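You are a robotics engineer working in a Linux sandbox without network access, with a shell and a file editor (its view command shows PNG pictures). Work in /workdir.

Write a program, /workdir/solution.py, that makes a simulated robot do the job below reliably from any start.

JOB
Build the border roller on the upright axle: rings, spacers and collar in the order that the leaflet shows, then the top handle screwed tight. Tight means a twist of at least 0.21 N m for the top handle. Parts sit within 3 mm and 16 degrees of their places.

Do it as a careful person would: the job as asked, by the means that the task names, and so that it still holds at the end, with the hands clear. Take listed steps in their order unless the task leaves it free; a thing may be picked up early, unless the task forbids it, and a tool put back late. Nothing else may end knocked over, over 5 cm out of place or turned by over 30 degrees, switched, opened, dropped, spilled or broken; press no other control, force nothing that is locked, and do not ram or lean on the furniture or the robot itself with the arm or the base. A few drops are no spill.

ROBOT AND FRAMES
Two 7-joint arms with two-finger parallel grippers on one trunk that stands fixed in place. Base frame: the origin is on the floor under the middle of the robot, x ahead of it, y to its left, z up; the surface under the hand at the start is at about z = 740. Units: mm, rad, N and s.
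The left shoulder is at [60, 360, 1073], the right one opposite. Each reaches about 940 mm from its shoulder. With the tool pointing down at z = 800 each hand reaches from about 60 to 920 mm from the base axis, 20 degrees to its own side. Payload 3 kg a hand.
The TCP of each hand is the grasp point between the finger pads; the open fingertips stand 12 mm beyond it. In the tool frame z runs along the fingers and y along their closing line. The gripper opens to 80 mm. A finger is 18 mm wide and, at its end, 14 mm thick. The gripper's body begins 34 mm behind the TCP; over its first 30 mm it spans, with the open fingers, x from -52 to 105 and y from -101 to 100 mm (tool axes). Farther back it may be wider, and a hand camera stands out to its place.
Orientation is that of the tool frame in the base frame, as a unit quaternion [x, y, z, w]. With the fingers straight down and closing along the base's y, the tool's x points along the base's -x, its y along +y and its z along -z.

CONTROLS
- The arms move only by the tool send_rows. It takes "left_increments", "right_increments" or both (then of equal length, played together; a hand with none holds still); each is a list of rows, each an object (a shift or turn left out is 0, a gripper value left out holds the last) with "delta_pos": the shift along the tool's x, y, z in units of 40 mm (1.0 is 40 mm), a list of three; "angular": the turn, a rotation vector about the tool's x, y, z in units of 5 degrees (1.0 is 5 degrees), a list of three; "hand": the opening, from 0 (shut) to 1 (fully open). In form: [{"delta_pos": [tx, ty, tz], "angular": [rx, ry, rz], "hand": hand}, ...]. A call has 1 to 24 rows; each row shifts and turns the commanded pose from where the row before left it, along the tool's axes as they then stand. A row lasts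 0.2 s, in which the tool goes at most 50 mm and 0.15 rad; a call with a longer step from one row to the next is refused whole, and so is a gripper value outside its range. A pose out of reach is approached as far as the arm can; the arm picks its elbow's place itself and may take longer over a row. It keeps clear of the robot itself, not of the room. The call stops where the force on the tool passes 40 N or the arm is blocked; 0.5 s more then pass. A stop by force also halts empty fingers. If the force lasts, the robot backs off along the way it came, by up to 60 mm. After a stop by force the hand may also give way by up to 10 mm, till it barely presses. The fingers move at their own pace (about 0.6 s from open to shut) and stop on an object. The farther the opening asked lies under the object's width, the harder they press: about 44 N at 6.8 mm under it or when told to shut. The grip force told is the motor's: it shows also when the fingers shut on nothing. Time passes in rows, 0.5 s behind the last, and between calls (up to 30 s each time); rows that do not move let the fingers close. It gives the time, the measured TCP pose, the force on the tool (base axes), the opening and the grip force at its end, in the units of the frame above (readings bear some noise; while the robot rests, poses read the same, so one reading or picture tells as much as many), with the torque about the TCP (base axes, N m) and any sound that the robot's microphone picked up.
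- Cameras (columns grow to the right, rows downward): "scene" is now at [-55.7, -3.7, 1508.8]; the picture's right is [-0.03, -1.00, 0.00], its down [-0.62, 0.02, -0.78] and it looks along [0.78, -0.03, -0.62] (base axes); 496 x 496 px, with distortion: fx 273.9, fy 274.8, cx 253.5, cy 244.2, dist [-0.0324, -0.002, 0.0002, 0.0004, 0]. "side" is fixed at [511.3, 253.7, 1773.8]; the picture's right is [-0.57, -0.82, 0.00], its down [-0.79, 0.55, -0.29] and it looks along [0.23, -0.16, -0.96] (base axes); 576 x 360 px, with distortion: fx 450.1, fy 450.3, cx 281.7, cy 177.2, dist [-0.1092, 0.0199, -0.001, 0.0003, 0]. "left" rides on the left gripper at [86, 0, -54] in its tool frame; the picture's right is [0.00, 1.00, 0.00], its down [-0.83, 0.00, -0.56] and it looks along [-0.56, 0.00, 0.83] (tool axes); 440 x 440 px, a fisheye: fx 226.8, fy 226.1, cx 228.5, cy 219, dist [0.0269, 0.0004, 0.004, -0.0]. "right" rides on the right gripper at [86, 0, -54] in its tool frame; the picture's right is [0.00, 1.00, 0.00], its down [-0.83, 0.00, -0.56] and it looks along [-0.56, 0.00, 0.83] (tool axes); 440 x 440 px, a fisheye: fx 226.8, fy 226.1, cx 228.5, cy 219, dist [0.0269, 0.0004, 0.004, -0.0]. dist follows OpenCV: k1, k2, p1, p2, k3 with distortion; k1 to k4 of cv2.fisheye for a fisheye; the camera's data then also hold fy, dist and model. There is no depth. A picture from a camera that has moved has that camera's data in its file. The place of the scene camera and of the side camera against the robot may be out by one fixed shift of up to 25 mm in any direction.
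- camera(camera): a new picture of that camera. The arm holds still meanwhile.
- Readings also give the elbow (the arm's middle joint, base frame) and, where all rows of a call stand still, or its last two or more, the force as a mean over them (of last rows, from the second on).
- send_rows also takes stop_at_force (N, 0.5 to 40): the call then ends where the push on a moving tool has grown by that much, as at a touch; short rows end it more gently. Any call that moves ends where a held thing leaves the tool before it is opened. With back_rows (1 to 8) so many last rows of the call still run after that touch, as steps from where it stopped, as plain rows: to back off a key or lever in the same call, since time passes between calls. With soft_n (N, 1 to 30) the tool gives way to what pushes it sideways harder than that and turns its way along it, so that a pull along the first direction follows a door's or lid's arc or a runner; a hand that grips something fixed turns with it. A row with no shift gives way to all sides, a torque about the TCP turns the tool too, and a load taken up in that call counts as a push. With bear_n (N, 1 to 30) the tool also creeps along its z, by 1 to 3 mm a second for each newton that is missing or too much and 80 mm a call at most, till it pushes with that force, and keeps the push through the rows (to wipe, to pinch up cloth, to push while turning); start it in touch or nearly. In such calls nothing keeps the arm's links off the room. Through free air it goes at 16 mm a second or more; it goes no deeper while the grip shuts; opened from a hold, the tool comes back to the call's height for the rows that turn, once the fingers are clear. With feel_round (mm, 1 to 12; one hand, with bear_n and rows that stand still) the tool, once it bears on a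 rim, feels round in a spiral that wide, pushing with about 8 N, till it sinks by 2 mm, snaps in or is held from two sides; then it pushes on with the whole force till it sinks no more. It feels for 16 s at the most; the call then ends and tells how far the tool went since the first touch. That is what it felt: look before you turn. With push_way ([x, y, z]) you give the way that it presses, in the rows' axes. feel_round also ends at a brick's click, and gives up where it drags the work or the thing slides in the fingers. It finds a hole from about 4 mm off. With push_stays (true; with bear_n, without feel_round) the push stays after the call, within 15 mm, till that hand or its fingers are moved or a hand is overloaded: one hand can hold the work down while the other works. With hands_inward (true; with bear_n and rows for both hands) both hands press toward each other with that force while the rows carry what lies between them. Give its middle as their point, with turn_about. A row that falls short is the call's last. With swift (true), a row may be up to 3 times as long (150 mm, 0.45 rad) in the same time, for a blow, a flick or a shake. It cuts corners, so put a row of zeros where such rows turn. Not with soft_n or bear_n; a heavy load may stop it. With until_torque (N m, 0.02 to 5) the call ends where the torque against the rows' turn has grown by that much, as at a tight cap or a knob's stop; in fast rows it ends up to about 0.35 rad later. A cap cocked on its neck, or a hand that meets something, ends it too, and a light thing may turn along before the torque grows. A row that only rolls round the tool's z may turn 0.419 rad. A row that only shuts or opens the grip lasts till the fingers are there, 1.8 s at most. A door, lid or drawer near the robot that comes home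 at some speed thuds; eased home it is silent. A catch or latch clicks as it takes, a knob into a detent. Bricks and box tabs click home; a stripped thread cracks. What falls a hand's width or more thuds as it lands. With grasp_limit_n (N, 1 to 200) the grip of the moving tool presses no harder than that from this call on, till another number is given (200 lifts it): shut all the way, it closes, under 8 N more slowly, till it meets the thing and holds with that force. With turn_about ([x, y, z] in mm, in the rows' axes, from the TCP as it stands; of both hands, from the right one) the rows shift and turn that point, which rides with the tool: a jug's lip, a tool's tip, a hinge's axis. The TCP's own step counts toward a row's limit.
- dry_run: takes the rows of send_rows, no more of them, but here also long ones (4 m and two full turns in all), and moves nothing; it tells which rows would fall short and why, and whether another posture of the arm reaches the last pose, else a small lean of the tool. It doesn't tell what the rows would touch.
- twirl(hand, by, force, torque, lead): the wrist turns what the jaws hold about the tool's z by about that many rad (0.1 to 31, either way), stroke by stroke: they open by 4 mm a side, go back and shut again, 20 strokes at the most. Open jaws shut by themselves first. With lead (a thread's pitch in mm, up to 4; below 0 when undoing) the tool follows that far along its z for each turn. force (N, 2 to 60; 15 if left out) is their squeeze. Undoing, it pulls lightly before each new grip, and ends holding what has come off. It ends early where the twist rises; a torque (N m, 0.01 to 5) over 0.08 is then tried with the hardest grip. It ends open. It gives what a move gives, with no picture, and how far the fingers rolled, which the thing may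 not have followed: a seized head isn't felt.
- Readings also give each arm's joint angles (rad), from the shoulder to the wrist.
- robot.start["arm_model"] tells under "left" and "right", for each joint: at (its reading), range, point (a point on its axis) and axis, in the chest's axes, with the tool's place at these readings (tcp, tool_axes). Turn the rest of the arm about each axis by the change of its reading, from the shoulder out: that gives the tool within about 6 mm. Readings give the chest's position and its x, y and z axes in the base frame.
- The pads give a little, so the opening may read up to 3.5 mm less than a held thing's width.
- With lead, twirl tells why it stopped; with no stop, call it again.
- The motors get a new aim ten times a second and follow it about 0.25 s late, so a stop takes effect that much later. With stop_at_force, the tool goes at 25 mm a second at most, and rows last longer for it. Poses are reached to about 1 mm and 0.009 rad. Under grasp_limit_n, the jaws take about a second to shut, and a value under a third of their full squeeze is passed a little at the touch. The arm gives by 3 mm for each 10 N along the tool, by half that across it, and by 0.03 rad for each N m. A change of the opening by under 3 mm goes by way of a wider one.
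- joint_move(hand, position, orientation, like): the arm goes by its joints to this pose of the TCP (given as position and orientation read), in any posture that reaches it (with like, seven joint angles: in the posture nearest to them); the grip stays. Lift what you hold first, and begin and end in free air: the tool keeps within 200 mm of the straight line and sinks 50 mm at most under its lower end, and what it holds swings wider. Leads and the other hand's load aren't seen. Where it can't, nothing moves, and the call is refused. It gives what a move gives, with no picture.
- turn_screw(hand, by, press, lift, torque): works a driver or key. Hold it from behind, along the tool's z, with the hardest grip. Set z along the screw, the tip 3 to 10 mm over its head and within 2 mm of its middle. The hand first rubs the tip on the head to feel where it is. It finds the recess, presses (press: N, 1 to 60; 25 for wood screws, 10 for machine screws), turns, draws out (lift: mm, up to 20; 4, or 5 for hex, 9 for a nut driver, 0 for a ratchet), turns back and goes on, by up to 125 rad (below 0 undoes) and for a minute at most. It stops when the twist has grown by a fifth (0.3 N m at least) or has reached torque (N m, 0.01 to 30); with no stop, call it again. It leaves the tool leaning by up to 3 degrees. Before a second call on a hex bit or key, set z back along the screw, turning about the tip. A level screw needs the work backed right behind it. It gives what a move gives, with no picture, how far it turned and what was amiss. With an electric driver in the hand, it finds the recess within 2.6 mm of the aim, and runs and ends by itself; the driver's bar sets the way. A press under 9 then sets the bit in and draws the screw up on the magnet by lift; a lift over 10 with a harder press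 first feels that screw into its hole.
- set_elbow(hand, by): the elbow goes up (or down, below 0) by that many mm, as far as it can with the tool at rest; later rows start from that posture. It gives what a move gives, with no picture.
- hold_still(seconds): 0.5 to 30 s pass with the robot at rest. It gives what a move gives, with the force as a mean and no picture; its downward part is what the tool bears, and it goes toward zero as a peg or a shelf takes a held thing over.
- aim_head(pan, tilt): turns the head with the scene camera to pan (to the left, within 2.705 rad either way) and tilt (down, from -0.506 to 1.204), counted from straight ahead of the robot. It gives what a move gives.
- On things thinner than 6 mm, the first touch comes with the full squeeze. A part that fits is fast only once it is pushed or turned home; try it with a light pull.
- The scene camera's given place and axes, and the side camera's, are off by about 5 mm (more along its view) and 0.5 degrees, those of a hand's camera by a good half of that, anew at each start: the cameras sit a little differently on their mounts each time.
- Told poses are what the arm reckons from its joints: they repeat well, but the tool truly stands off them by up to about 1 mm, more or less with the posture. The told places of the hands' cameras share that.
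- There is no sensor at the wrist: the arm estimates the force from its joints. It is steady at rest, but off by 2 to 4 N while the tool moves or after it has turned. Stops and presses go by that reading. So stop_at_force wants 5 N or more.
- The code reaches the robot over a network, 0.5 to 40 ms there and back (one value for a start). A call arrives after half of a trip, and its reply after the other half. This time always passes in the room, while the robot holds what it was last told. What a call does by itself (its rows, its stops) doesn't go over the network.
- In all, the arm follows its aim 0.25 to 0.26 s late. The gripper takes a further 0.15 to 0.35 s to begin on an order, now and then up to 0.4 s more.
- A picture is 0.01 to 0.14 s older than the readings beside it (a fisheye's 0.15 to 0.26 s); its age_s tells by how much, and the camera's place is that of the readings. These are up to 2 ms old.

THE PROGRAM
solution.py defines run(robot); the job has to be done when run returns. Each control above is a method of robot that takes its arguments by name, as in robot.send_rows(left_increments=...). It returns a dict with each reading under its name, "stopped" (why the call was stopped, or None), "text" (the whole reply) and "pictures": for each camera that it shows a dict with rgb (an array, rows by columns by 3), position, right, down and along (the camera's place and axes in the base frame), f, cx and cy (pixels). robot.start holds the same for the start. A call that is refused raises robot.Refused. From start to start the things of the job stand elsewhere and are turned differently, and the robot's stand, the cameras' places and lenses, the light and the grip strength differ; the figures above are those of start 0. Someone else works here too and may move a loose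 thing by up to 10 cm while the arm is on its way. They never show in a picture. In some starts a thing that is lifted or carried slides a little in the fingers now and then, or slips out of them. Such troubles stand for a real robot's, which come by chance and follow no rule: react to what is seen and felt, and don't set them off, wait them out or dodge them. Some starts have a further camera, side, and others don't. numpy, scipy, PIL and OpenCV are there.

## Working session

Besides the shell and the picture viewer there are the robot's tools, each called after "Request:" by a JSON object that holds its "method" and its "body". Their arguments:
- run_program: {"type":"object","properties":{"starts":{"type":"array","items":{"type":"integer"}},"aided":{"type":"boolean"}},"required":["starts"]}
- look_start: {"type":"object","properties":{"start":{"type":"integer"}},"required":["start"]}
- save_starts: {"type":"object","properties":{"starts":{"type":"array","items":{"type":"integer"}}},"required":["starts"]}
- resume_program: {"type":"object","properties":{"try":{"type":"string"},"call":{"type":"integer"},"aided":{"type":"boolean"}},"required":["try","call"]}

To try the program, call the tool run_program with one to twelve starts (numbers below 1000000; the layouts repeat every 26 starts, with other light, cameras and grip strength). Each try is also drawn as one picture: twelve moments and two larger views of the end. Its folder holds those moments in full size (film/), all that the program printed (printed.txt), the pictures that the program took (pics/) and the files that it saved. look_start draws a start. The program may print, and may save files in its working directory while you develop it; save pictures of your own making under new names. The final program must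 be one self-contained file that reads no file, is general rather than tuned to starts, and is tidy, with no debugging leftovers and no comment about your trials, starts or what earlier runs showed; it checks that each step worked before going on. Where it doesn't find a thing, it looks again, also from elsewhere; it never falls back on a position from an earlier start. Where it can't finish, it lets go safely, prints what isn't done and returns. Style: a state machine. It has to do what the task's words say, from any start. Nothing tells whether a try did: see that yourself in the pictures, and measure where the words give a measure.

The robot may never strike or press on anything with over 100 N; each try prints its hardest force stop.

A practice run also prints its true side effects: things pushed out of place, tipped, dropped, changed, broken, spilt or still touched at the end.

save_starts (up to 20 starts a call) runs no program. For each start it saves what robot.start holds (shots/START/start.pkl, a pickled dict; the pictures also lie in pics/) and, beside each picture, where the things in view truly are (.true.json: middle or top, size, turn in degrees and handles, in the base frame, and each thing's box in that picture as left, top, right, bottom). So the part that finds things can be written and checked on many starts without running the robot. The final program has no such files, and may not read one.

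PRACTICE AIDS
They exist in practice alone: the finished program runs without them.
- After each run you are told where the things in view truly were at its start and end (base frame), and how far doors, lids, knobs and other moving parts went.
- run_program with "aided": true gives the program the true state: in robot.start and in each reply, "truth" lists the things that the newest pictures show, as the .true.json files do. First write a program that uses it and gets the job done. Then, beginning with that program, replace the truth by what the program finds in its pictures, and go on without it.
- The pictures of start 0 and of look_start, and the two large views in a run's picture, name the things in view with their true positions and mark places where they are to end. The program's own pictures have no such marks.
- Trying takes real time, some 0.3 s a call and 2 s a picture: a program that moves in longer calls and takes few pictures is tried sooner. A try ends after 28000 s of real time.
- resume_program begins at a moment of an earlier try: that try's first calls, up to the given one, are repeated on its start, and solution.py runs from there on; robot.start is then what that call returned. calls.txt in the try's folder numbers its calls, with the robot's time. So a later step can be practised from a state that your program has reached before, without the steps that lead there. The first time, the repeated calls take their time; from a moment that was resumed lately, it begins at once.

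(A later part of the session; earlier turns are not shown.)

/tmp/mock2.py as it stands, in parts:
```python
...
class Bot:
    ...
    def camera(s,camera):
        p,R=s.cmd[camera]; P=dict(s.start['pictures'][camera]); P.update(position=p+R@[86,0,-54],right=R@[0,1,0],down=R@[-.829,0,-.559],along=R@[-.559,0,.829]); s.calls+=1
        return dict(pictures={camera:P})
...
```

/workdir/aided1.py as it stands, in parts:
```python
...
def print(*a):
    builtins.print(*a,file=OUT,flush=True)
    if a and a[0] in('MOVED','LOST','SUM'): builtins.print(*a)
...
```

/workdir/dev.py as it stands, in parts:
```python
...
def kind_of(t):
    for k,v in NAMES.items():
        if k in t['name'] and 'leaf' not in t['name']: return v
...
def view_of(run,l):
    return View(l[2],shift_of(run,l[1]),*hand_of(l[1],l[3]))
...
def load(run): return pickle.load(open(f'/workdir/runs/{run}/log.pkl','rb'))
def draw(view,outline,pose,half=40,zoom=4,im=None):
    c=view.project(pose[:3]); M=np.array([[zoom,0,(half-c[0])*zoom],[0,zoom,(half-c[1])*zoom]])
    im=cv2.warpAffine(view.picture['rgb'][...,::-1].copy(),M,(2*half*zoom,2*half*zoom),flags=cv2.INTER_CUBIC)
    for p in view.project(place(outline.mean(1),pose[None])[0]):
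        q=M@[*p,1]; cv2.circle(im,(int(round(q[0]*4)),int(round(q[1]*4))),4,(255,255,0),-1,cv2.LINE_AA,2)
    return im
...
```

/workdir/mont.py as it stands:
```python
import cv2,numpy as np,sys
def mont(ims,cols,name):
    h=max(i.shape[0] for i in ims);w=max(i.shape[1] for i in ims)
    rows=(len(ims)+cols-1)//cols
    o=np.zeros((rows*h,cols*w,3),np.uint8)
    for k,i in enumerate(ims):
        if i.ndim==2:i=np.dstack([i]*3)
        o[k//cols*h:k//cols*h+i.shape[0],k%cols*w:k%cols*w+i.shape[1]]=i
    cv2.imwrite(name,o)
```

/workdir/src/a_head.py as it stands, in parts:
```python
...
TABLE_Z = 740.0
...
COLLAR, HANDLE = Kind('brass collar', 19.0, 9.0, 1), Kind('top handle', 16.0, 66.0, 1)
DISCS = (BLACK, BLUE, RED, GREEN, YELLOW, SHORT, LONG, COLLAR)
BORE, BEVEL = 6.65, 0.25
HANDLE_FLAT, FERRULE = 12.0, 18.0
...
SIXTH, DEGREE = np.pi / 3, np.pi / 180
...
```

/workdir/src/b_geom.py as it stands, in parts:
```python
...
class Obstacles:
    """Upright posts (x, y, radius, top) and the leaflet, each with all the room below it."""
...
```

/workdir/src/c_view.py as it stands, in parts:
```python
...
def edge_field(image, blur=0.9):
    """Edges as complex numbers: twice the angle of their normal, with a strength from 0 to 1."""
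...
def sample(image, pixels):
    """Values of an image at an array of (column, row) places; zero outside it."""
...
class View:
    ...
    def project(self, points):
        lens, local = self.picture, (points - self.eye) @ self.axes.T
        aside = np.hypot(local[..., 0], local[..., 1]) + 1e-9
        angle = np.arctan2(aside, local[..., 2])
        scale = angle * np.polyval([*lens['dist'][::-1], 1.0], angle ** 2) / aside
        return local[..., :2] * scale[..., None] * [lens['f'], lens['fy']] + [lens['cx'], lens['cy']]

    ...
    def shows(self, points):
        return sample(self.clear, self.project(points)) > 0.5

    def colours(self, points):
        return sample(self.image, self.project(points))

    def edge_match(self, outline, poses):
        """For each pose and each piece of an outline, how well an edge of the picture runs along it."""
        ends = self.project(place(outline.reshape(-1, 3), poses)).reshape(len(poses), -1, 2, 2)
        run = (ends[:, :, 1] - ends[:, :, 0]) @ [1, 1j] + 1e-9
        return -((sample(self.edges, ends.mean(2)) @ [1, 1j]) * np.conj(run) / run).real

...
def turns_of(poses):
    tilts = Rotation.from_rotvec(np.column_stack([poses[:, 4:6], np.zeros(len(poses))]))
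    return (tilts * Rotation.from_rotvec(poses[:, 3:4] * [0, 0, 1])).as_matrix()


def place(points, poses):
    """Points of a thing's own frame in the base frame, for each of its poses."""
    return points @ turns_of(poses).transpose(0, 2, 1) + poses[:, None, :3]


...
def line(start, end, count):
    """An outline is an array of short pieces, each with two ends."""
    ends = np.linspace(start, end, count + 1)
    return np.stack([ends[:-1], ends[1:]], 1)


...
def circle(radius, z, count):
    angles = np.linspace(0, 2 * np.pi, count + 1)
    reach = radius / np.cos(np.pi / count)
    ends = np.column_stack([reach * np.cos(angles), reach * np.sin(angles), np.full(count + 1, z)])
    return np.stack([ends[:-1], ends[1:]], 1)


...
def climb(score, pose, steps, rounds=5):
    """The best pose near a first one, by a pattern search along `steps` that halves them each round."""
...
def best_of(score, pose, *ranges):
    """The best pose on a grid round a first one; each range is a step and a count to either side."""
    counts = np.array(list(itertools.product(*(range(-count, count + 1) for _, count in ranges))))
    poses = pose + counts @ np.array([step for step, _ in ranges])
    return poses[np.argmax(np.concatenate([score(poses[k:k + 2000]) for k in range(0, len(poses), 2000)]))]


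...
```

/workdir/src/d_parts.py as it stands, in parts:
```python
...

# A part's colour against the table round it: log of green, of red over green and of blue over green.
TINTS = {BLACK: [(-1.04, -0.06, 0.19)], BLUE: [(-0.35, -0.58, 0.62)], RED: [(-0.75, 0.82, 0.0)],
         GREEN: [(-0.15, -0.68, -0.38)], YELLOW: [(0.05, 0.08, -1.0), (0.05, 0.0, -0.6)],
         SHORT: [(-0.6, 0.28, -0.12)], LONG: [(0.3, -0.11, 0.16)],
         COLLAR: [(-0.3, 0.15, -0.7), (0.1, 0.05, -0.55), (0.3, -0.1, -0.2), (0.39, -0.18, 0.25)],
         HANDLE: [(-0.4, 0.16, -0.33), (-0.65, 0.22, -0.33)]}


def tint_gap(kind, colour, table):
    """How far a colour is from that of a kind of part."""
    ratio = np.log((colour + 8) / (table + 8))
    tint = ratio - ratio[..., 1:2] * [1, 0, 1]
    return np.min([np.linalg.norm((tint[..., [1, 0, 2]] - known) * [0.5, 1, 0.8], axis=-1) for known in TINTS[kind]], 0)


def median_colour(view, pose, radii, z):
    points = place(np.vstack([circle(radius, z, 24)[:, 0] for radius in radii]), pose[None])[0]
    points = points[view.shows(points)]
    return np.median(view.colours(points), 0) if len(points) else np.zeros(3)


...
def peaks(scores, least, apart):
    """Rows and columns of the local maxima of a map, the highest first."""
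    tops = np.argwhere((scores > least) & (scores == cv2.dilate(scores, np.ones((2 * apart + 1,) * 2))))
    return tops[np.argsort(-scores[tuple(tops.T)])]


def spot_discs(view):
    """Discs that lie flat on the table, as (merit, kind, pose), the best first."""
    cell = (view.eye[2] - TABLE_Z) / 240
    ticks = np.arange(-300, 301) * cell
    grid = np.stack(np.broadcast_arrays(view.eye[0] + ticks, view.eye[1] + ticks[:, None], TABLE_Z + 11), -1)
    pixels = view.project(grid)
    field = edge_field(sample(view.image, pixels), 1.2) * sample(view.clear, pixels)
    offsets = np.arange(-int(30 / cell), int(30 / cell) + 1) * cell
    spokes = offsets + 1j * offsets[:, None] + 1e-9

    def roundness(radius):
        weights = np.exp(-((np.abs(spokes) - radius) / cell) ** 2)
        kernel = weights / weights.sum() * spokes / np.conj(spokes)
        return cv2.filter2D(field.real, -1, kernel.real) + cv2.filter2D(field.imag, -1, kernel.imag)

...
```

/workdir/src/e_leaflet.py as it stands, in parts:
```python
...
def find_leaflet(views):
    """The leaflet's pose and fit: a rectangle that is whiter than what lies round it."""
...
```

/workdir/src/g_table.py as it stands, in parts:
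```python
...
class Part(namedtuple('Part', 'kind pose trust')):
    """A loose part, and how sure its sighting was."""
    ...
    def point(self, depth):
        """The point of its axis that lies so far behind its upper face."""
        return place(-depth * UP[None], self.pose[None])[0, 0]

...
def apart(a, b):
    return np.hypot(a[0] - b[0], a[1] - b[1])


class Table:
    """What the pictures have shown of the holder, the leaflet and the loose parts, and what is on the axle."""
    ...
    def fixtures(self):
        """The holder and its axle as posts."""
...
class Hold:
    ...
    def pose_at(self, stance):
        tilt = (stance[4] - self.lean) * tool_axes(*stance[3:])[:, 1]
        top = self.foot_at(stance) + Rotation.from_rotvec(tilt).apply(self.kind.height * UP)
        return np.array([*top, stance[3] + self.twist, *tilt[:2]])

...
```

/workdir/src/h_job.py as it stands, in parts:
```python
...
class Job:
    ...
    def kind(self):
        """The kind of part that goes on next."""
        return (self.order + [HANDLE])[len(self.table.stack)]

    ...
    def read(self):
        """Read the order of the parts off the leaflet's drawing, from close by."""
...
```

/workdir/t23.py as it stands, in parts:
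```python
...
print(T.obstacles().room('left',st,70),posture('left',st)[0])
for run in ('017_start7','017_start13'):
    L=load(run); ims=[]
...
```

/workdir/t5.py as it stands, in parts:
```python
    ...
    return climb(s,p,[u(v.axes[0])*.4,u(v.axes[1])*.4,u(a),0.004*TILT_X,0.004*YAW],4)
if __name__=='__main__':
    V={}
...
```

```bash
cd /workdir && cat > src/d_tumbled.py <<'E'


# ---------------------------------------------------------------- parts that have fallen over

def fallen_poses(kind, eye, lies):
    """Poses of a part that touches the table, each turned about its own axis to face `eye`.

    A lie is x and y of the part's middle, the direction in which its axis tips, and how far it does.
    """
    x, y, way, tilt = lies.T
    axes = np.column_stack([np.sin(tilt) * np.cos(way), np.sin(tilt) * np.sin(way), np.cos(tilt)])
    z = TABLE_Z + kind.radius * np.abs(np.sin(tilt)) + kind.height / 2 * np.abs(np.cos(tilt))
    poses = np.column_stack([np.column_stack([x, y, z]) + axes * kind.height / 2,
                             np.zeros(len(lies)), -tilt * np.sin(way), tilt * np.cos(way)])
    sights = np.einsum('ni,nij->nj', eye - poses[:, :3], turns_of(poses))
    poses[:, 3] = np.arctan2(sights[:, 1], sights[:, 0])
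    return poses


def fallen_matcher(view, kind):
    """A score for lies: the part's flanks, the near halves of its rims, and whichever end faces the camera."""
    radius, foot = kind.radius, -kind.height
    if kind == HANDLE:
        rims = [circle(13, -3, 12), circle(radius, foot + FERRULE, 12), circle(radius, foot, 12)]
        flanks, bores = np.vstack([line([0, 13, -6], [0, 13, -44], 9), line([0, radius, -50], [0, radius, foot], 4)]), []
    else:
        rims = [circle(radius, 0, 32), circle(radius, foot, 32)]
        flanks, bores = line([0, radius, -2], [0, radius, foot + 2], 3), [circle(1.05 * BORE, z, 8) for z in (0, foot)]
    near, far = ([rim[sign * rim.mean(1)[:, 0] > 0] for rim in rims] for sign in (1, -1))
    sides = np.vstack([flanks, flanks * [1, -1, 1], *near])
    upper, lower = np.vstack([far[0], *bores[:1]]), np.vstack([far[-1], *bores[1:]])

    def score(lies):
        poses = fallen_poses(kind, view.eye, lies)
        above = ((view.eye - poses[:, :3]) * turns_of(poses)[:, :, 2]).sum(1) > foot / 2
        end = np.where(above[:, None], view.edge_match(upper, poses), view.edge_match(lower, poses))
        return np.hstack([view.edge_match(sides, poses), end]).mean(1)
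    return score


def fit_fallen(view, kind, middle, reach, ways, tilts):
    """The pose of a fallen part whose middle is near a first one, for some ways and tilts; and how well it fits."""
    score, fits = fallen_matcher(view, kind), []
    step = max(1.5, 1.5 * np.linalg.norm(middle - view.eye) / view.picture['f'])
    steps, count = np.diag([step, step, 0.1, 0.1]), int(np.ceil(reach / step))
    for way, tilt in itertools.product(ways, tilts):
        lie = best_of(score, np.array([*middle[:2], way, tilt]), (steps[0], count), (steps[1], count))
        fits.append((lie, score(lie[None])[0]))
    lie, fit = max((climb(score, lie, steps / 2, 3) for lie, _ in sorted(fits, key=lambda fit: -fit[1])[:5]),
                   key=lambda fit: fit[1])
    return fallen_poses(kind, view.eye, lie[None])[0], fit
E
cat > t25.py <<'E'
from dev import *
def cases():
    for run in ('017_start7','017_start13','015_start5'):
        L=load(run)
        for i,l in enumerate(L):
            ts=[t for t in (l[4] or []) if kind_of(t) and 30<t['tilt']<150 and t['centre'][2]<775]
            if not ts or (l[5][3] and run[:3]=='015'): continue
            v=view_of(run,l)
            for t in ts:
                c=np.array(t['centre'],float); d=c-v.eye
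                if np.hypot(*d[:2])<1.3*-d[2] and v.shows(c+circle(25,0,8)[:,0]).all(): yield run,i,v,kind_of(t),c
if __name__=='__main__':
    ims=[]; t0=time.time(); C=list(cases()); print(len(C))
    for run,i,v,k,c in C[::2]:
        ways=np.arange(0,2*np.pi if k==HANDLE else np.pi,np.pi/12)
        p,f=fit_fallen(v,k,c+[3,-4,0],9,ways,[np.pi/2])
        part=Part(k,p,f); m=part.point(k.height/2)
        pts=place(np.vstack([circle(k.radius*0.99 if k!=HANDLE else 13,z,24)[:,0] for z in np.linspace(-2,-min(k.height,44)+2,4)]),p[None])[0]
        loc=np.vstack([circle(1,0,24)[:,0]]*4); pts=pts[loc[:,0]>0.3]
        tab=median_colour(v,pose_at(*m[:2],740),(45,55,65),0)
        g=tint_gap(k,v.colours(pts),tab)
        print(run[4:],i,k.name[:6],'fit %.2f'%f,'err',(m-c).round(1),'tilt %.0f way %.0f'%(np.hypot(*p[4:])/DEGREE,np.arctan2(-p[4],p[5])/DEGREE%180),'d %.0f'%np.linalg.norm(c-v.eye),np.percentile(g,[15,35,50]).round(2))
        o=np.vstack([circle(k.radius,0,24),circle(k.radius,-k.height,24)])
        im=draw(v,o,p,50,2); cv2.putText(im,'%d %.2f'%(i,f),(3,14),0,0.5,(0,0,255),1); ims.append(im)
    print(time.time()-t0); mont(ims,10,'v/a.png')
E
python t25.py
```

```text
156
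start7 9 yellow fit 0.63 err [-0.9 -0.4  0.1] tilt 89 way 134 d 168 [0.15 0.2  0.25]
start7 13 green  fit 0.47 err [ 0.4 -0.2  0. ] tilt 90 way 35 d 170 [0.18 0.3  0.4 ]
start7 14 green  fit 0.46 err [ 0.2 -0.2  0. ] tilt 90 way 36 d 89 [0.13 0.2  0.27]
start7 19 red ri fit 0.63 err [1.3 0.1 0.1] tilt 91 way 104 d 168 [0.08 0.12 0.17]
start7 21 green  fit 0.59 err [-0.4  1.1  0.1] tilt 89 way 35 d 194 [0.12 0.2  0.39]
start7 24 blue r fit 0.67 err [-0.3 -0.   0.1] tilt 89 way 61 d 435 [0.32 0.41 0.44]
start7 24 yellow fit 0.48 err [-0.1  0.3  0.1] tilt 91 way 135 d 375 [0.11 0.17 0.21]
start7 25 short  fit 0.46 err [1.1 2.5 0.6] tilt 105 way 74 d 377 [0.19 0.22 0.26]
start7 26 blue r fit 0.56 err [ 0.2 -0.3  0.1] tilt 89 way 61 d 377 [0.23 0.38 0.43]
start7 26 green  fit 0.46 err [7.1 5.1 0.4] tilt 68 way 24 d 381 [0.29 0.38 0.43]
start7 26 top ha fit 0.50 err [-3.5 15.4 15.9] tilt 61 way 65 d 433 [0.1  0.13 0.16]
start7 27 green  fit 0.46 err [0.4 0.3 0.3] tilt 87 way 34 d 347 [0.08 0.39 0.49]
start7 27 yellow fit 0.53 err [-1.3 -1.   0.1] tilt 91 way 135 d 400 [0.11 0.19 0.23]
start7 28 red ri fit 0.61 err [0.8 0.3 0.2] tilt 88 way 104 d 524 [0.12 0.41 0.53]
start7 29 blue r fit 0.68 err [ 0.1 -0.7  0.1] tilt 89 way 61 d 501 [0.38 0.44 0.5 ]
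start7 29 short  fit 0.54 err [-1.   0.6  0.2] tilt 93 way 70 d 373 [0.05 0.1  0.11]
start7 30 short  fit 0.49 err [-0.1 -1.9  0.5] tilt 99 way 68 d 371 [0.04 0.09 0.11]
start7 31 red ri fit 0.49 err [0.2 1.2 0.3] tilt 93 way 105 d 372 [0.2  0.5  0.54]
start7 31 top ha fit 0.53 err [-0.4 -4.   5.2] tilt 96 way 46 d 417 [0.1  0.13 0.15]
start7 33 red ri fit 0.55 err [ 1.7 -0.4  0.2] tilt 88 way 105 d 398 [0.23 0.5  0.56]
start7 33 short  fit 0.62 err [ 0.5 -1.1  0.2] tilt 119 way 87 d 597 [0.15 0.17 0.19]
start7 33 top ha fit 0.46 err [-1.3 -1.5  4.4] tilt 86 way 48 d 374 [0.08 0.13 0.17]
start7 34 red ri fit 0.57 err [ 0.4 -0.8  0.1] tilt 89 way 104 d 353 [0.39 0.46 0.5 ]
start7 34 top ha fit 0.56 err [-0.9 -1.   4.8] tilt 95 way 46 d 360 [0.14 0.16 0.17]
start7 35 short  fit 0.57 err [ 1.  -1.5  0.2] tilt 118 way 92 d 602 [0.16 0.2  0.21]
start7 36 red ri fit 0.57 err [ 0.7 -0.1  0.1] tilt 91 way 104 d 396 [0.1  0.49 0.6 ]
start7 37 top ha fit 0.52 err [  3.8 -11.9   6. ] tilt 83 way 47 d 478 [0.09 0.16 0.18]
start7 39 yellow fit 0.67 err [-1.1 -0.2  0.1] tilt 89 way 135 d 158 [0.12 0.21 0.3 ]
start7 41 blue r fit 0.56 err [-0.9  0.9  0.1] tilt 89 way 61 d 172 [0.12 0.21 0.3 ]
start7 42 red ri fit 0.62 err [ 0.4 -0.1  0.1] tilt 89 way 105 d 162 [0.08 0.12 0.15]
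start13 13 black  fit 0.54 err [1.1 4.6 0.2] tilt 88 way 83 d 164 [0.13 0.19 0.36]
start13 15 green  fit 0.53 err [ 0.  -0.6  0.1] tilt 91 way 99 d 164 [0.08 0.17 0.21]
start13 17 yellow fit 0.65 err [-0.4  0.1  0.1] tilt 91 way 31 d 163 [0.15 0.19 0.21]
start13 19 green  fit 0.62 err [ 1.9 -0.2  0.1] tilt 91 way 99 d 214 [0.13 0.25 0.44]
start13 25 blue r fit 0.70 err [1.1 2.2 0.1] tilt 91 way 125 d 212 [0.17 0.22 0.4 ]
start13 26 blue r fit 0.56 err [1.5 0.1 0. ] tilt 90 way 124 d 185 [0.09 0.16 0.3 ]
start13 27 top ha fit 0.58 err [-1.1  0.3  2.8] tilt 89 way 8 d 144 [0.13 0.17 0.19]
start13 28 green  fit 0.64 err [ 1.9 -0.8  0. ] tilt 90 way 99 d 276 [0.1  0.27 0.45]
start13 29 black  fit 0.58 err [2.8 5.8 0.1] tilt 91 way 82 d 256 [0.15 0.21 0.25]
start13 29 yellow fit 0.57 err [ 1.6 -2.1  0. ] tilt 90 way 30 d 329 [0.09 0.25 0.29]
start13 30 green  fit 0.60 err [ 2.7 -0.4  0.2] tilt 88 way 101 d 311 [0.16 0.34 0.44]
start13 31 black  fit 0.57 err [ 0.6 -5.7  0.1] tilt 91 way 83 d 291 [0.25 0.29 0.4 ]
start13 31 yellow fit 0.55 err [ 1.8 -3.1  0.1] tilt 91 way 31 d 357 [0.17 0.21 0.24]
start13 32 green  fit 0.54 err [ 2.4 -1.2  0.1] tilt 89 way 101 d 333 [0.26 0.4  0.45]
start13 33 black  fit 0.61 err [-1.6  2.1  0.3] tilt 86 way 81 d 367 [0.28 0.38 0.41]
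start13 33 yellow fit 0.54 err [-0.2  3.3  0.1] tilt 91 way 31 d 485 [0.16 0.3  0.36]
start13 35 yellow fit 0.47 err [-2.1 -7.   0.7] tilt 76 way 23 d 522 [0.13 0.18 0.21]
start13 36 yellow fit 0.48 err [ 3.4 -4.   0.1] tilt 89 way 26 d 524 [0.2  0.33 0.37]
start13 37 black  fit 0.67 err [0.5 0.6 0.3] tilt 93 way 82 d 514 [0.43 0.46 0.47]
start13 37 green  fit 0.55 err [0.8 1.2 0.1] tilt 91 way 99 d 453 [0.33 0.44 0.53]
start13 37 top ha fit 0.49 err [-1.8 -0.5  2.4] tilt 91 way 9 d 385 [0.11 0.14 0.17]
start13 38 red ri fit 0.49 err [-0.1 -0.   0.2] tilt 88 way 73 d 342 [0.12 0.28 0.47]
start13 38 yellow fit 0.51 err [-0.   0.7  0.1] tilt 91 way 31 d 406 [0.13 0.16 0.21]
start13 39 black  fit 0.62 err [0.4 1.2 0.2] tilt 92 way 82 d 528 [0.42 0.45 0.48]
start13 40 blue r fit 0.63 err [-0.   0.5  0.1] tilt 91 way 126 d 366 [0.25 0.38 0.43]
start13 40 top ha fit 0.52 err [  0.1 -13.3  12.7] tilt 111 way 16 d 432 [0.11 0.2  0.21]
start13 43 green  fit 0.62 err [1.3 1.6 0.1] tilt 89 way 99 d 156 [0.1  0.15 0.33]
start13 44 black  fit 0.65 err [-0.6  0.9  0.1] tilt 91 way 83 d 192 [0.14 0.24 0.28]
start13 45 top ha fit 0.62 err [-0.2 -0.8  2. ] tilt 90 way 9 d 186 [0.13 0.15 0.16]
start13 46 red ri fit 0.63 err [0.9 0.3 0.1] tilt 89 way 74 d 165 [0.14 0.17 0.2 ]
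start13 47 red ri fit 0.64 err [0.4 1.6 0.1] tilt 89 way 74 d 156 [0.12 0.17 0.21]
start5 36 long w fit 0.62 err [-2.9  0.4  0.8] tilt 97 way 31 d 355 [0.02 0.04 0.05]
start5 38 long w fit 0.60 err [ 0.7 -1.7  0.5] tilt 94 way 30 d 348 [0.03 0.05 0.07]
start5 40 long w fit 0.52 err [-2.7 -0.3  1.5] tilt 108 way 24 d 405 [0.03 0.05 0.1 ]
start5 44 long w fit 0.40 err [ 2.5 18.9  1.5] tilt 56 way 85 d 573 [0.08 0.24 0.33]
start5 46 long w fit 0.43 err [ 2.6 -4.   0. ] tilt 90 way 31 d 464 [0.03 0.04 0.09]
start5 48 long w fit 0.43 err [ 0.6 -6.8  0.3] tilt 92 way 17 d 574 [0.27 0.32 0.33]
start5 53 long w fit 0.65 err [-1.1  0.1  0.5] tilt 94 way 31 d 379 [0.03 0.04 0.07]
start5 55 long w fit 0.66 err [-3.3 -1.   1.3] tilt 104 way 33 d 401 [0.04 0.04 0.05]
start5 58 long w fit 0.41 err [1.1 1.3 0. ] tilt 90 way 28 d 453 [0.03 0.05 0.09]
start5 61 long w fit 0.48 err [-0.6  3.6  0.4] tilt 87 way 31 d 442 [0.05 0.05 0.06]
start5 63 long w fit 0.43 err [ 5.2 -1.   1.4] tilt 76 way 22 d 454 [0.04 0.04 0.05]
start5 65 long w fit 0.44 err [1.1 4.1 1.3] tilt 127 way 84 d 577 [0.22 0.23 0.24]
start5 70 long w fit 0.60 err [ 1.3 -2.6  0.5] tilt 94 way 31 d 348 [0.03 0.05 0.06]
start5 72 long w fit 0.40 err [0.3 1.4 0.1] tilt 89 way 30 d 404 [0.04 0.05 0.07]
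start5 76 long w fit 0.38 err [ 2.  19.3  1.4] tilt 54 way 85 d 573 [0.1  0.26 0.38]
start5 78 long w fit 0.43 err [ 3.  -5.1  0.1] tilt 91 way 30 d 466 [0.04 0.05 0.17]
start5 80 long w fit 0.46 err [-2.2 -4.   1. ] tilt 99 way 11 d 574 [0.3  0.38 0.39]
13.86776614189148
```

```bash
cd /workdir && python - <<'E'
import re
s=open('src/d_parts.py').read()
old=s[s.index("def tint_gap("):s.index("def median_colour")]
new='''def tint_gap(kind, colour, table, shade=0.0):
    """How far a colour is from that of a kind of part, which may lie in so much shade."""
    ratio = np.log((colour + 8) / (table + 8))
    offs = [(ratio - ratio[..., 1:2] * [1, 0, 1])[..., [1, 0, 2]] - known for known in TINTS[kind]]
    return np.min([np.linalg.norm((off - np.clip(off, [-shade, 0, 0], 0)) * [0.5, 1, 0.8], axis=-1) for off in offs], 0)


'''
s=s.replace(old,new)
old=s[s.index("def spot_discs("):s.index("    field = edge_field(sample(view.image, pixels), 1.2)")]
new='''def plan_of(view, z):
    """A level grid under the camera, about as fine as the picture: its cell, its points and their pixels."""
    cell = (view.eye[2] - TABLE_Z) / 240
    ticks = np.arange(-300, 301) * cell
    grid = np.stack(np.broadcast_arrays(view.eye[0] + ticks, view.eye[1] + ticks[:, None], z), -1)
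    return cell, grid, view.project(grid)


def spot_discs(view):
    """Discs that lie flat on the table, as (merit, kind, pose), the best first."""
    cell, grid, pixels = plan_of(view, TABLE_Z + 11)
'''
s=s.replace(old,new)
s=s.replace("         HANDLE: [(-0.4, 0.16, -0.33), (-0.65, 0.22, -0.33)]}","         HANDLE: [(-0.4, 0.16, -0.33), (-0.65, 0.22, -0.33)], None: [(0.0, 0.0, 0.0)]}")
s=s.replace("# A part's colour against the table round it: log of green, of red over green and of blue over green.","# A part's colour against the table round it: log of green, of red over green and of blue over green.\n# None stands for the bare table.")
open('src/d_parts.py','w').write(s)
E
cat >> src/d_tumbled.py <<'E'


def spot_fallen(view, kind, is_open):
    """Parts of a kind that stand on edge, lean or lie, as (merit, kind, pose); only at places that are `is_open`."""
    cell, grid, pixels = plan_of(view, TABLE_Z + kind.radius)
    colours, clear = sample(view.image, pixels), sample(view.clear, pixels) > 0.5
    coarse = np.where(clear[..., None], colours, np.median(colours[clear], 0))[::5, ::5].astype(np.uint8)
    table = cv2.resize(cv2.medianBlur(coarse, 2 * int(12 / cell) + 1), clear.shape)
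    gap = tint_gap(kind, colours, table, 0.6)
    alike = (clear & (gap < 0.3) & (gap < tint_gap(None, colours, table, 0.8))).astype(np.float32)
    shares = cv2.GaussianBlur(alike, (0, 0), kind.radius / 2 / cell)
    spots = [grid[tuple(spot)] for spot in peaks(shares, 0.2, int(kind.radius / cell))]
    ways = np.arange(0, 2 * np.pi, np.pi / 12)
    sightings = []
    for middle in [spot for spot in spots if is_open(spot)][:3]:
        tries = [(ways, [np.pi / 2])] if kind == HANDLE else [(ways[:12], [np.pi / 2]), (ways[::2], [0.3, 0.65, 1.1])]
        pose, fit = max((fit_fallen(view, kind, middle, 15 if kind == HANDLE else 9, *lies) for lies in tries), key=lambda fit: fit[1])
        sightings.append((fit, kind, pose, sample(shares, (middle - grid[0, 0])[None, :2] / cell)[0]))
    return sightings
E
cat > t26.py <<'E'
from dev import *
from multiprocessing import Pool
cv2.setNumThreads(1)
def job(a):
    run,i=a; l=load(run)[i]; v=view_of(run,l); out=[]
    T=Table(); T.holder=pose_at(777,10,740,0)
    lf=[t for m in load(run) for t in (m[4] or []) if 'leaflet' in t['name'] and t['centre'][1]>-500][0]
    T.leaflet=LEAF[run]
    ob=Obstacles(T.fixtures(),T.leaflet)
    def is_open(p): return 540<p[0]<1050 and abs(p[1])<520 and ob.gap(np.linspace(p,v.eye,60))>5
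    flat=T.sightings(v)
    for k in (*DISCS,HANDLE):
        t0=time.time(); S=spot_fallen(v,k,is_open); dt=time.time()-t0
        ts=[t for t in (l[4] or []) if kind_of(t)]
        for f,_,p,sh in S:
            m=Part(k,p,f).point(k.height/2)
            near=min(ts,key=lambda t:np.linalg.norm(t['centre']-m),default=None)
            d=np.linalg.norm(near['centre']-m) if near else 999
            rival=[(q.kind.name,q.trust) for q in flat if apart(q.pose,m)<35]
            out.append(dict(run=run,i=i,kind=k.name,fit=f,share=sh,pose=p,d=d,near=near and kind_of(near).name,tilt=near and near['tilt'],rival=rival,dist=np.linalg.norm(m-v.eye),dt=dt))
        for t in ts:
            c=np.array(t['centre'],float); d=c-v.eye
            if kind_of(t)==k and 30<t['tilt']<150 and c[2]<775 and np.hypot(*d[:2])<1.1*-d[2] and v.shows(c+circle(25,0,8)[:,0]).all() and is_open(c):
                out.append(dict(run=run,i=i,kind=k.name,want=c,dist=np.linalg.norm(d)))
    return out
LEAF={}
for run in ('017_start7','017_start13','015_start5'):
    LEAF[run]=find_leaflet([view_of(run,l) for l in load(run)[:6]])[0]
jobs=[('017_start7',i) for i in range(7,44)]+[('017_start13',i) for i in range(11,49)]+[('015_start5',i) for i in range(36,53)]
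with Pool() as P: R=sum(P.map(job,jobs),[])
pickle.dump(R,open('/tmp/R.pkl','wb'))
E
nproc; time OMP_NUM_THREADS=1 OPENBLAS_NUM_THREADS=1 python t26.py
cat > t27.py <<'E'
from dev import *
R=pickle.load(open('/tmp/R.pkl','rb')); S=[r for r in R if 'fit' in r]; W=[r for r in R if 'want' in r]
print('time',np.mean([s['dt'] for s in S]))
for k in (*DISCS,HANDLE):
    res=[]
    for w in W:
        if w['kind']!=k.name: continue
        c=[s for s in S if (s['run'],s['i'],s['kind'])==(w['run'],w['i'],w['kind']) and np.linalg.norm(Part(k,s['pose'],0).point(k.height/2)-w['want'])<14]
        res.append('%d:%.2f/%.1f%s'%(w['dist']/10,c[0]['fit'],c[0]['share'],''.join('(%s%.2f)'%(n[0],t) for n,t in c[0]['rival'])) if c else '%d:MISS%s-%d'%(w['dist']/10,w['run'][-1],w['i']))
    print(k.name,'TRUE',' '.join(res))
    F=[s for s in S if s['kind']==k.name and s['fit']>0.38 and not (s['near']==k.name and s['d']<20 and 30<s['tilt']<150)]
    fl=[s for s in F if s['rival']]
    print('   false w/o rival',' '.join('%s-%d:%.2f/%.1f[%s]'%(s['run'][-1],s['i'],s['fit'],s['share'],s['near'][:3] if s['d']<35 else '') for s in F if not s['rival']))
    print('   false with rival, fit-rival',np.sort([s['fit']-max(t for n,t in s['rival']) for s in fl]).round(2)[-8:],len(fl))
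E
python t27.py
```

```text
2
time 0.7789145619908167
black ring TRUE 16:0.43/0.3 16:0.54/0.2 23:0.63/0.8 15:0.40/0.2 23:MISS3-28 25:MISS3-29 27:MISS3-30 29:MISS3-31 30:MISS3-32 36:0.61/0.5 51:0.67/0.8(b0.51) 52:0.62/0.8 15:0.64/0.6 19:0.65/0.7
   false w/o rival 7-14:0.39/0.4[] 7-23:0.40/0.5[] 7-29:0.41/0.7[] 7-29:0.62/0.4[] 7-30:0.39/0.7[] 7-31:0.42/0.8[] 7-35:0.52/0.7[bla] 7-36:0.60/0.3[] 7-37:0.39/0.7[] 7-42:0.58/0.5[] 3-12:0.50/0.7[bla] 3-14:0.58/0.5[] 3-19:0.50/0.8[] 3-28:0.42/0.8[] 3-28:0.60/0.6[] 3-29:0.60/0.8[] 3-29:0.38/0.7[] 3-30:0.39/0.7[] 3-32:0.40/0.6[] 3-33:0.41/0.6[] 3-34:0.39/0.7[] 3-37:0.64/0.5[] 3-40:0.63/0.3[] 3-41:0.39/0.7[] 3-45:0.56/0.4[] 3-48:0.54/0.4[] 5-42:0.44/0.6[] 5-43:0.41/0.7[] 5-45:0.58/0.4[]
   false with rival, fit-rival [0.03 0.04 0.04 0.05 0.06 0.07 0.11 0.13] 13
blue ring TRUE 16:0.55/0.3 43:0.67/0.6 37:0.56/0.3 35:0.60/0.3(b0.37) 50:0.68/0.8 52:0.62/0.7 40:0.58/0.3 40:0.58/0.5 17:0.56/0.3 16:0.68/0.3 21:0.70/0.7 18:0.56/0.4 36:MISS3-35 37:0.62/0.3 36:0.63/0.5 15:0.63/0.6 15:0.73/0.6
   false w/o rival 
   false with rival, fit-rival [-0.24 -0.03  0.01] 3
red ring TRUE 16:0.63/0.3 50:0.59/0.7 52:0.61/0.7 37:0.49/0.3 39:0.55/0.4 35:0.57/0.3 39:0.57/0.6 16:0.62/0.6 16:0.63/0.3 25:0.60/0.8 38:0.53/0.4 34:0.49/0.3 42:0.57/0.7 16:0.54/0.4 16:0.63/0.7 15:0.64/0.6
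   false w/o rival 7-17:0.50/0.3[red]
   false with rival, fit-rival [-0.27 -0.03  0.    0.03] 4
green ring TRUE 16:0.47/0.3 8:0.46/0.8 19:0.59/0.5 38:0.47/0.3 34:0.46/0.3 44:0.61/0.6 45:MISS7-33 45:0.51/0.4 47:MISS7-35 17:0.61/0.7 16:0.58/0.6 16:0.47/0.2 21:0.62/0.7 27:0.64/0.5 29:0.60/0.5 31:0.60/0.4 32:0.59/0.4 33:0.54/0.4 43:0.60/0.5 45:0.55/0.7 46:0.57/0.8(g0.49) 15:0.62/0.6
   false w/o rival 
   false with rival, fit-rival [-0.09  0.05  0.07  0.08  0.08  0.09  0.09  0.09] 9
yellow ring TRUE 16:0.63/0.4 37:0.48/0.5 40:0.53/0.7 36:0.52/0.3 15:0.67/0.6 16:0.63/0.3 31:0.58/0.5 32:0.57/0.5 34:0.56/0.5 35:0.55/0.5 36:0.53/0.5 48:0.54/0.5 52:0.47/0.5 40:0.52/0.3 40:0.51/0.5 15:0.55/0.4
   false w/o rival 7-17:0.44/0.5[top] 7-24:0.54/0.5[top] 7-26:0.42/0.4[top] 7-27:0.39/0.4[top] 7-33:0.49/0.4[top] 7-34:0.55/0.4[top] 7-35:0.51/0.4[top] 7-36:0.40/0.5[top] 3-12:0.40/0.5[yel] 3-35:0.56/0.4[top] 3-36:0.56/0.4[top] 3-37:0.50/0.5[top] 3-38:0.48/0.5[top] 3-39:0.49/0.4[top] 3-41:0.65/0.4[top] 5-48:0.39/0.6[] 5-49:0.43/0.3[yel]
   false with rival, fit-rival [0.03 0.04 0.04 0.05 0.06 0.07 0.07 0.07] 39
short brown spacer TRUE 17:0.42/0.5 39:0.46/0.7 37:0.50/0.6 46:0.59/0.8(s0.42) 43:0.58/0.8(s0.40) 37:0.55/0.5 37:0.49/0.6 17:0.58/0.6
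   false w/o rival 7-17:0.69/0.9[] 7-19:0.56/0.9[] 7-22:0.70/0.3[] 7-22:0.53/0.3[] 7-22:0.72/0.3[] 7-23:0.47/0.4[sho] 7-24:0.63/0.4[top] 7-25:0.61/0.4[top] 7-26:0.72/0.2[top] 7-28:0.47/0.2[red] 7-29:0.67/0.3[] 7-31:0.79/0.5[] 7-31:0.79/0.5[] 7-32:0.59/0.4[top] 7-32:0.76/0.4[] 7-33:0.74/0.5[] 7-34:0.74/0.5[] 7-34:0.71/0.5[] 7-35:0.73/0.5[] 7-35:0.74/0.5[] 7-36:0.75/0.5[] 7-36:0.79/0.5[] 7-37:0.64/0.5[top] 7-37:0.76/0.5[] 7-37:0.75/0.5[] 7-42:0.39/0.6[] 7-42:0.49/0.4[top] 3-23:0.70/0.3[] 3-23:0.69/0.3[] 3-25:0.64/0.9[top] 3-25:0.68/0.2[red] 3-33:0.65/0.2[] 3-35:0.82/0.3[] 3-35:0.83/0.3[] 3-36:0.54/0.3[red] 3-36:0.78/0.3[] 3-36:0.77/0.3[] 3-37:0.56/0.4[top] 3-38:0.60/0.4[top] 3-38:0.71/0.3[] 3-39:0.76/0.3[] 3-39:0.73/0.3[] 3-40:0.74/0.5[] 3-40:0.80/0.5[] 3-41:0.65/0.5[top] 3-41:0.77/0.5[] 3-41:0.79/0.4[] 3-45:0.48/0.2[top] 3-46:0.39/0.6[top] 3-47:0.41/0.7[top] 3-48:0.55/0.5[top] 5-36:0.64/0.2[] 5-37:0.58/0.9[top] 5-37:0.52/0.9[top] 5-38:0.47/0.5[sho] 5-42:0.64/0.3[] 5-44:0.62/0.3[] 5-44:0.59/0.2[] 5-45:0.73/0.5[] 5-46:0.73/0.5[] 5-47:0.73/0.5[] 5-48:0.75/0.4[] 5-49:0.77/0.4[] 5-50:0.70/0.5[] 5-51:0.77/0.4[] 5-51:0.76/0.4[] 5-52:0.73/0.4[]
   false with rival, fit-rival [0.2  0.2  0.2  0.23 0.23 0.23 0.24 0.29] 57
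long white spacer TRUE 35:MISS5-36 37:0.64/0.6 34:0.60/0.6 40:0.66/0.7 40:0.53/0.6 45:0.47/0.6 44:0.49/0.7 45:MISS5-47
   false w/o rival 7-9:0.60/1.0[] 7-9:0.41/0.6[] 7-11:0.41/0.5[] 7-11:0.55/0.3[] 7-13:0.59/0.9[] 7-13:0.58/0.4[] 7-14:0.51/0.4[] 7-16:0.54/0.4[] 7-17:0.59/0.3[] 7-19:0.57/0.9[] 7-19:0.62/0.3[] 7-19:0.58/0.3[] 7-21:0.59/0.9[] 7-21:0.48/0.6[] 7-22:0.53/1.0[] 7-22:0.59/0.8[] 7-23:0.69/0.5[] 7-24:0.70/0.9[top] 7-24:0.64/0.8[] 7-25:0.38/0.5[top] 7-25:0.57/0.5[] 7-26:0.54/0.7[] 7-27:0.43/0.9[top] 7-27:0.59/0.7[] 7-28:0.45/0.4[] 7-29:0.55/0.8[] 7-29:0.48/0.5[] 7-30:0.57/0.5[] 7-30:0.56/0.4[] 7-31:0.57/0.6[] 7-31:0.44/0.6[] 7-32:0.56/0.8[lon] 7-32:0.60/0.7[] 7-32:0.57/0.4[] 7-33:0.48/1.0[] 7-34:0.51/1.0[] 7-36:0.55/0.6[] 7-36:0.41/0.4[] 7-37:0.41/0.4[lon] 7-37:0.51/0.3[] 7-37:0.47/0.3[] 7-38:0.58/0.7[] 7-38:0.44/0.4[] 7-40:0.54/0.5[] 7-41:0.57/0.5[] 7-41:0.58/0.5[] 3-11:0.66/0.6[] 3-11:0.45/0.4[] 3-13:0.54/0.9[] 3-14:0.63/0.8[] 3-15:0.40/0.7[gre] 3-15:0.49/0.3[bla] 3-15:0.59/0.3[] 3-17:0.61/0.7[] 3-17:0.61/0.6[] 3-18:0.44/0.7[] 3-19:0.50/0.8[] 3-19:0.50/0.5[] 3-20:0.51/0.7[] 3-23:0.65/0.3[blu] 3-23:0.65/0.3[blu] 3-25:0.40/0.3[blu] 3-26:0.52/1.0[] 3-28:0.56/0.7[] 3-28:0.48/0.6[] 3-29:0.57/0.6[] 3-29:0.53/0.4[] 3-30:0.60/0.6[] 3-30:0.53/0.4[] 3-31:0.58/0.6[] 3-31:0.59/0.5[] 3-32:0.57/0.8[] 3-32:0.61/0.6[] 3-33:0.60/0.8[] 3-33:0.52/0.7[] 3-34:0.59/0.9[] 3-34:0.59/0.5[] 3-34:0.55/0.4[] 3-35:0.53/0.9[] 3-36:0.57/0.6[] 3-36:0.68/0.6[] 3-37:0.48/1.0[] 3-38:0.48/0.9[] 3-38:0.58/0.8[] 3-39:0.50/0.8[] 3-40:0.52/0.7[] 3-40:0.43/0.5[blu] 3-41:0.54/1.0[] 3-41:0.53/0.3[] 3-41:0.47/0.3[] 3-42:0.66/0.5[lon] 3-42:0.62/0.4[] 3-43:0.58/0.3[] 3-44:0.62/0.6[] 3-44:0.39/0.5[] 3-44:0.56/0.4[] 3-45:0.59/0.9[] 3-46:0.61/1.0[] 3-47:0.60/0.9[] 3-48:0.42/0.8[] 5-36:0.48/0.9[] 5-36:0.52/0.8[]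 5-36:0.61/0.7[] 5-37:0.52/0.9[] 5-37:0.62/0.6[] 5-38:0.52/0.8[] 5-38:0.57/0.5[] 5-39:0.58/0.4[] 5-40:0.51/0.8[] 5-40:0.46/0.8[] 5-41:0.46/0.8[] 5-41:0.54/0.3[] 5-42:0.57/0.9[] 5-42:0.60/0.6[] 5-43:0.54/0.4[] 5-43:0.55/0.4[] 5-43:0.61/0.4[] 5-44:0.60/1.0[] 5-44:0.54/0.9[] 5-45:0.47/1.0[] 5-46:0.66/0.6[] 5-47:0.47/1.0[] 5-47:0.49/0.8[] 5-48:0.71/0.6[] 5-48:0.67/0.5[] 5-49:0.39/0.8[] 5-49:0.61/0.7[] 5-50:0.59/0.6[] 5-50:0.60/0.5[] 5-50:0.43/0.4[] 5-51:0.71/0.5[] 5-51:0.47/0.3[] 5-52:0.51/0.6[] 5-52:0.56/0.4[]
   false with rival, fit-rival [0.06 0.06 0.06 0.07 0.08 0.08 0.09 0.11] 50
brass collar TRUE 
   false w/o rival 7-13:0.64/0.5[] 7-14:0.48/0.2[] 7-17:0.47/0.8[top] 7-19:0.46/0.8[top] 7-19:0.59/0.8[] 7-21:0.43/0.6[] 7-22:0.64/0.6[] 7-22:0.49/0.2[top] 7-23:0.63/0.5[] 7-24:0.47/0.8[top] 7-24:0.58/0.6[yel] 7-25:0.54/0.8[top] 7-26:0.46/0.8[top] 7-26:0.64/0.4[] 7-27:0.45/0.8[top] 7-28:0.47/0.8[top] 7-29:0.59/0.8[] 7-29:0.59/0.8[] 7-29:0.51/0.5[yel] 7-30:0.48/0.2[] 7-31:0.43/0.7[top] 7-31:0.55/0.5[blu] 7-32:0.48/0.7[top] 7-32:0.57/0.6[] 7-32:0.46/0.5[lon] 7-33:0.75/1.0[] 7-33:0.54/0.7[top] 7-34:0.48/0.7[top] 7-35:0.73/0.8[] 7-35:0.52/0.7[yel] 7-36:0.50/0.7[top] 7-36:0.66/0.3[] 7-37:0.42/0.7[top] 7-38:0.38/0.3[] 7-40:0.48/0.5[] 7-41:0.53/0.3[blu] 7-42:0.40/0.8[] 7-42:0.42/0.4[top] 7-42:0.38/0.3[bra] 7-43:0.38/0.5[] 3-11:0.62/0.6[] 3-12:0.41/0.2[] 3-14:0.61/0.7[] 3-15:0.42/0.3[gre] 3-15:0.58/0.2[] 3-17:0.68/0.7[] 3-17:0.67/0.5[] 3-19:0.40/0.3[gre] 3-21:0.50/0.4[bra] 3-23:0.40/0.4[bra] 3-23:0.56/0.3[blu] 3-25:0.42/0.6[top] 3-26:0.53/0.9[] 3-28:0.52/0.8[] 3-28:0.41/0.4[yel] 3-29:0.61/0.8[] 3-29:0.45/0.5[yel] 3-30:0.61/0.8[] 3-30:0.61/0.7[] 3-31:0.60/0.7[] 3-31:0.59/0.7[] 3-32:0.58/0.8[] 3-32:0.60/0.7[] 3-32:0.59/0.7[] 3-33:0.57/0.8[] 3-33:0.60/0.6[] 3-34:0.52/0.5[] 3-35:0.59/0.7[top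] 3-35:0.56/0.6[yel] 3-36:0.63/0.7[top] 3-36:0.41/0.7[yel] 3-37:0.74/0.9[] 3-37:0.52/0.7[top] 3-37:0.70/0.7[] 3-38:0.49/0.8[top] 3-39:0.44/0.7[top] 3-39:0.70/0.6[] 3-40:0.55/0.7[top] 3-41:0.64/0.7[top] 3-42:0.48/0.2[lon] 3-43:0.43/0.6[yel] 3-47:0.61/0.8[] 3-48:0.46/0.7[top] 5-36:0.69/0.6[] 5-36:0.70/0.6[] 5-36:0.39/0.6[bra] 5-37:0.49/0.8[top] 5-37:0.47/0.8[top] 5-38:0.51/0.7[] 5-38:0.42/0.6[] 5-41:0.43/0.5[lon] 5-41:0.41/0.4[] 5-42:0.58/0.8[] 5-42:0.59/0.8[] 5-43:0.47/0.8[] 5-43:0.52/0.6[] 5-43:0.59/0.2[] 5-44:0.59/0.9[] 5-44:0.56/0.8[] 5-45:0.73/0.9[] 5-45:0.68/0.5[] 5-47:0.40/0.7[] 5-48:0.59/0.7[yel] 5-50:0.69/0.3[] 5-51:0.67/0.3[bra] 5-52:0.50/0.3[] 5-52:0.55/0.2[]
   false with rival, fit-rival [0.07 0.08 0.09 0.1  0.12 0.13 0.24 0.25] 70
top handle TRUE 15:0.57/0.8 54:MISS7-25 43:MISS7-26 43:0.48/0.9 41:0.53/0.7 37:0.46/0.8 35:0.56/0.7 37:0.45/0.6 47:0.49/0.7 47:0.52/0.6 16:0.57/0.7 14:MISS3-27 39:0.49/0.6 37:0.46/0.5 38:0.49/0.8 36:0.55/0.8 38:0.54/0.8 43:MISS3-40 18:0.62/0.7 18:0.50/0.8
   false w/o rival 7-17:0.51/0.9[top] 7-19:0.53/0.9[top] 7-24:0.42/0.5[top] 7-26:0.45/0.9[top] 7-35:0.49/0.9[sho] 3-25:0.44/0.9[top] 3-33:0.39/0.3[yel] 3-36:0.40/0.5[yel] 5-36:0.39/0.4[bra] 5-37:0.63/0.9[top] 5-37:0.63/0.9[top] 5-44:0.46/0.3[] 5-48:0.39/0.4[]
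   false with rival, fit-rival [-0.16 -0.03  0.    0.04  0.05  0.05  0.14  0.14] 13/workdir/src/d_parts.py:45: RuntimeWarning: divide by zero encountered in divide
  ratio = np.log((colour + 8) / (table + 8))
/workdir/src/d_parts.py:45: RuntimeWarning: divide by zero encountered in divide
  ratio = np.log((colour + 8) / (table + 8))

real	3m27.321s
user	6m36.314s
sys	0m7.430s
```

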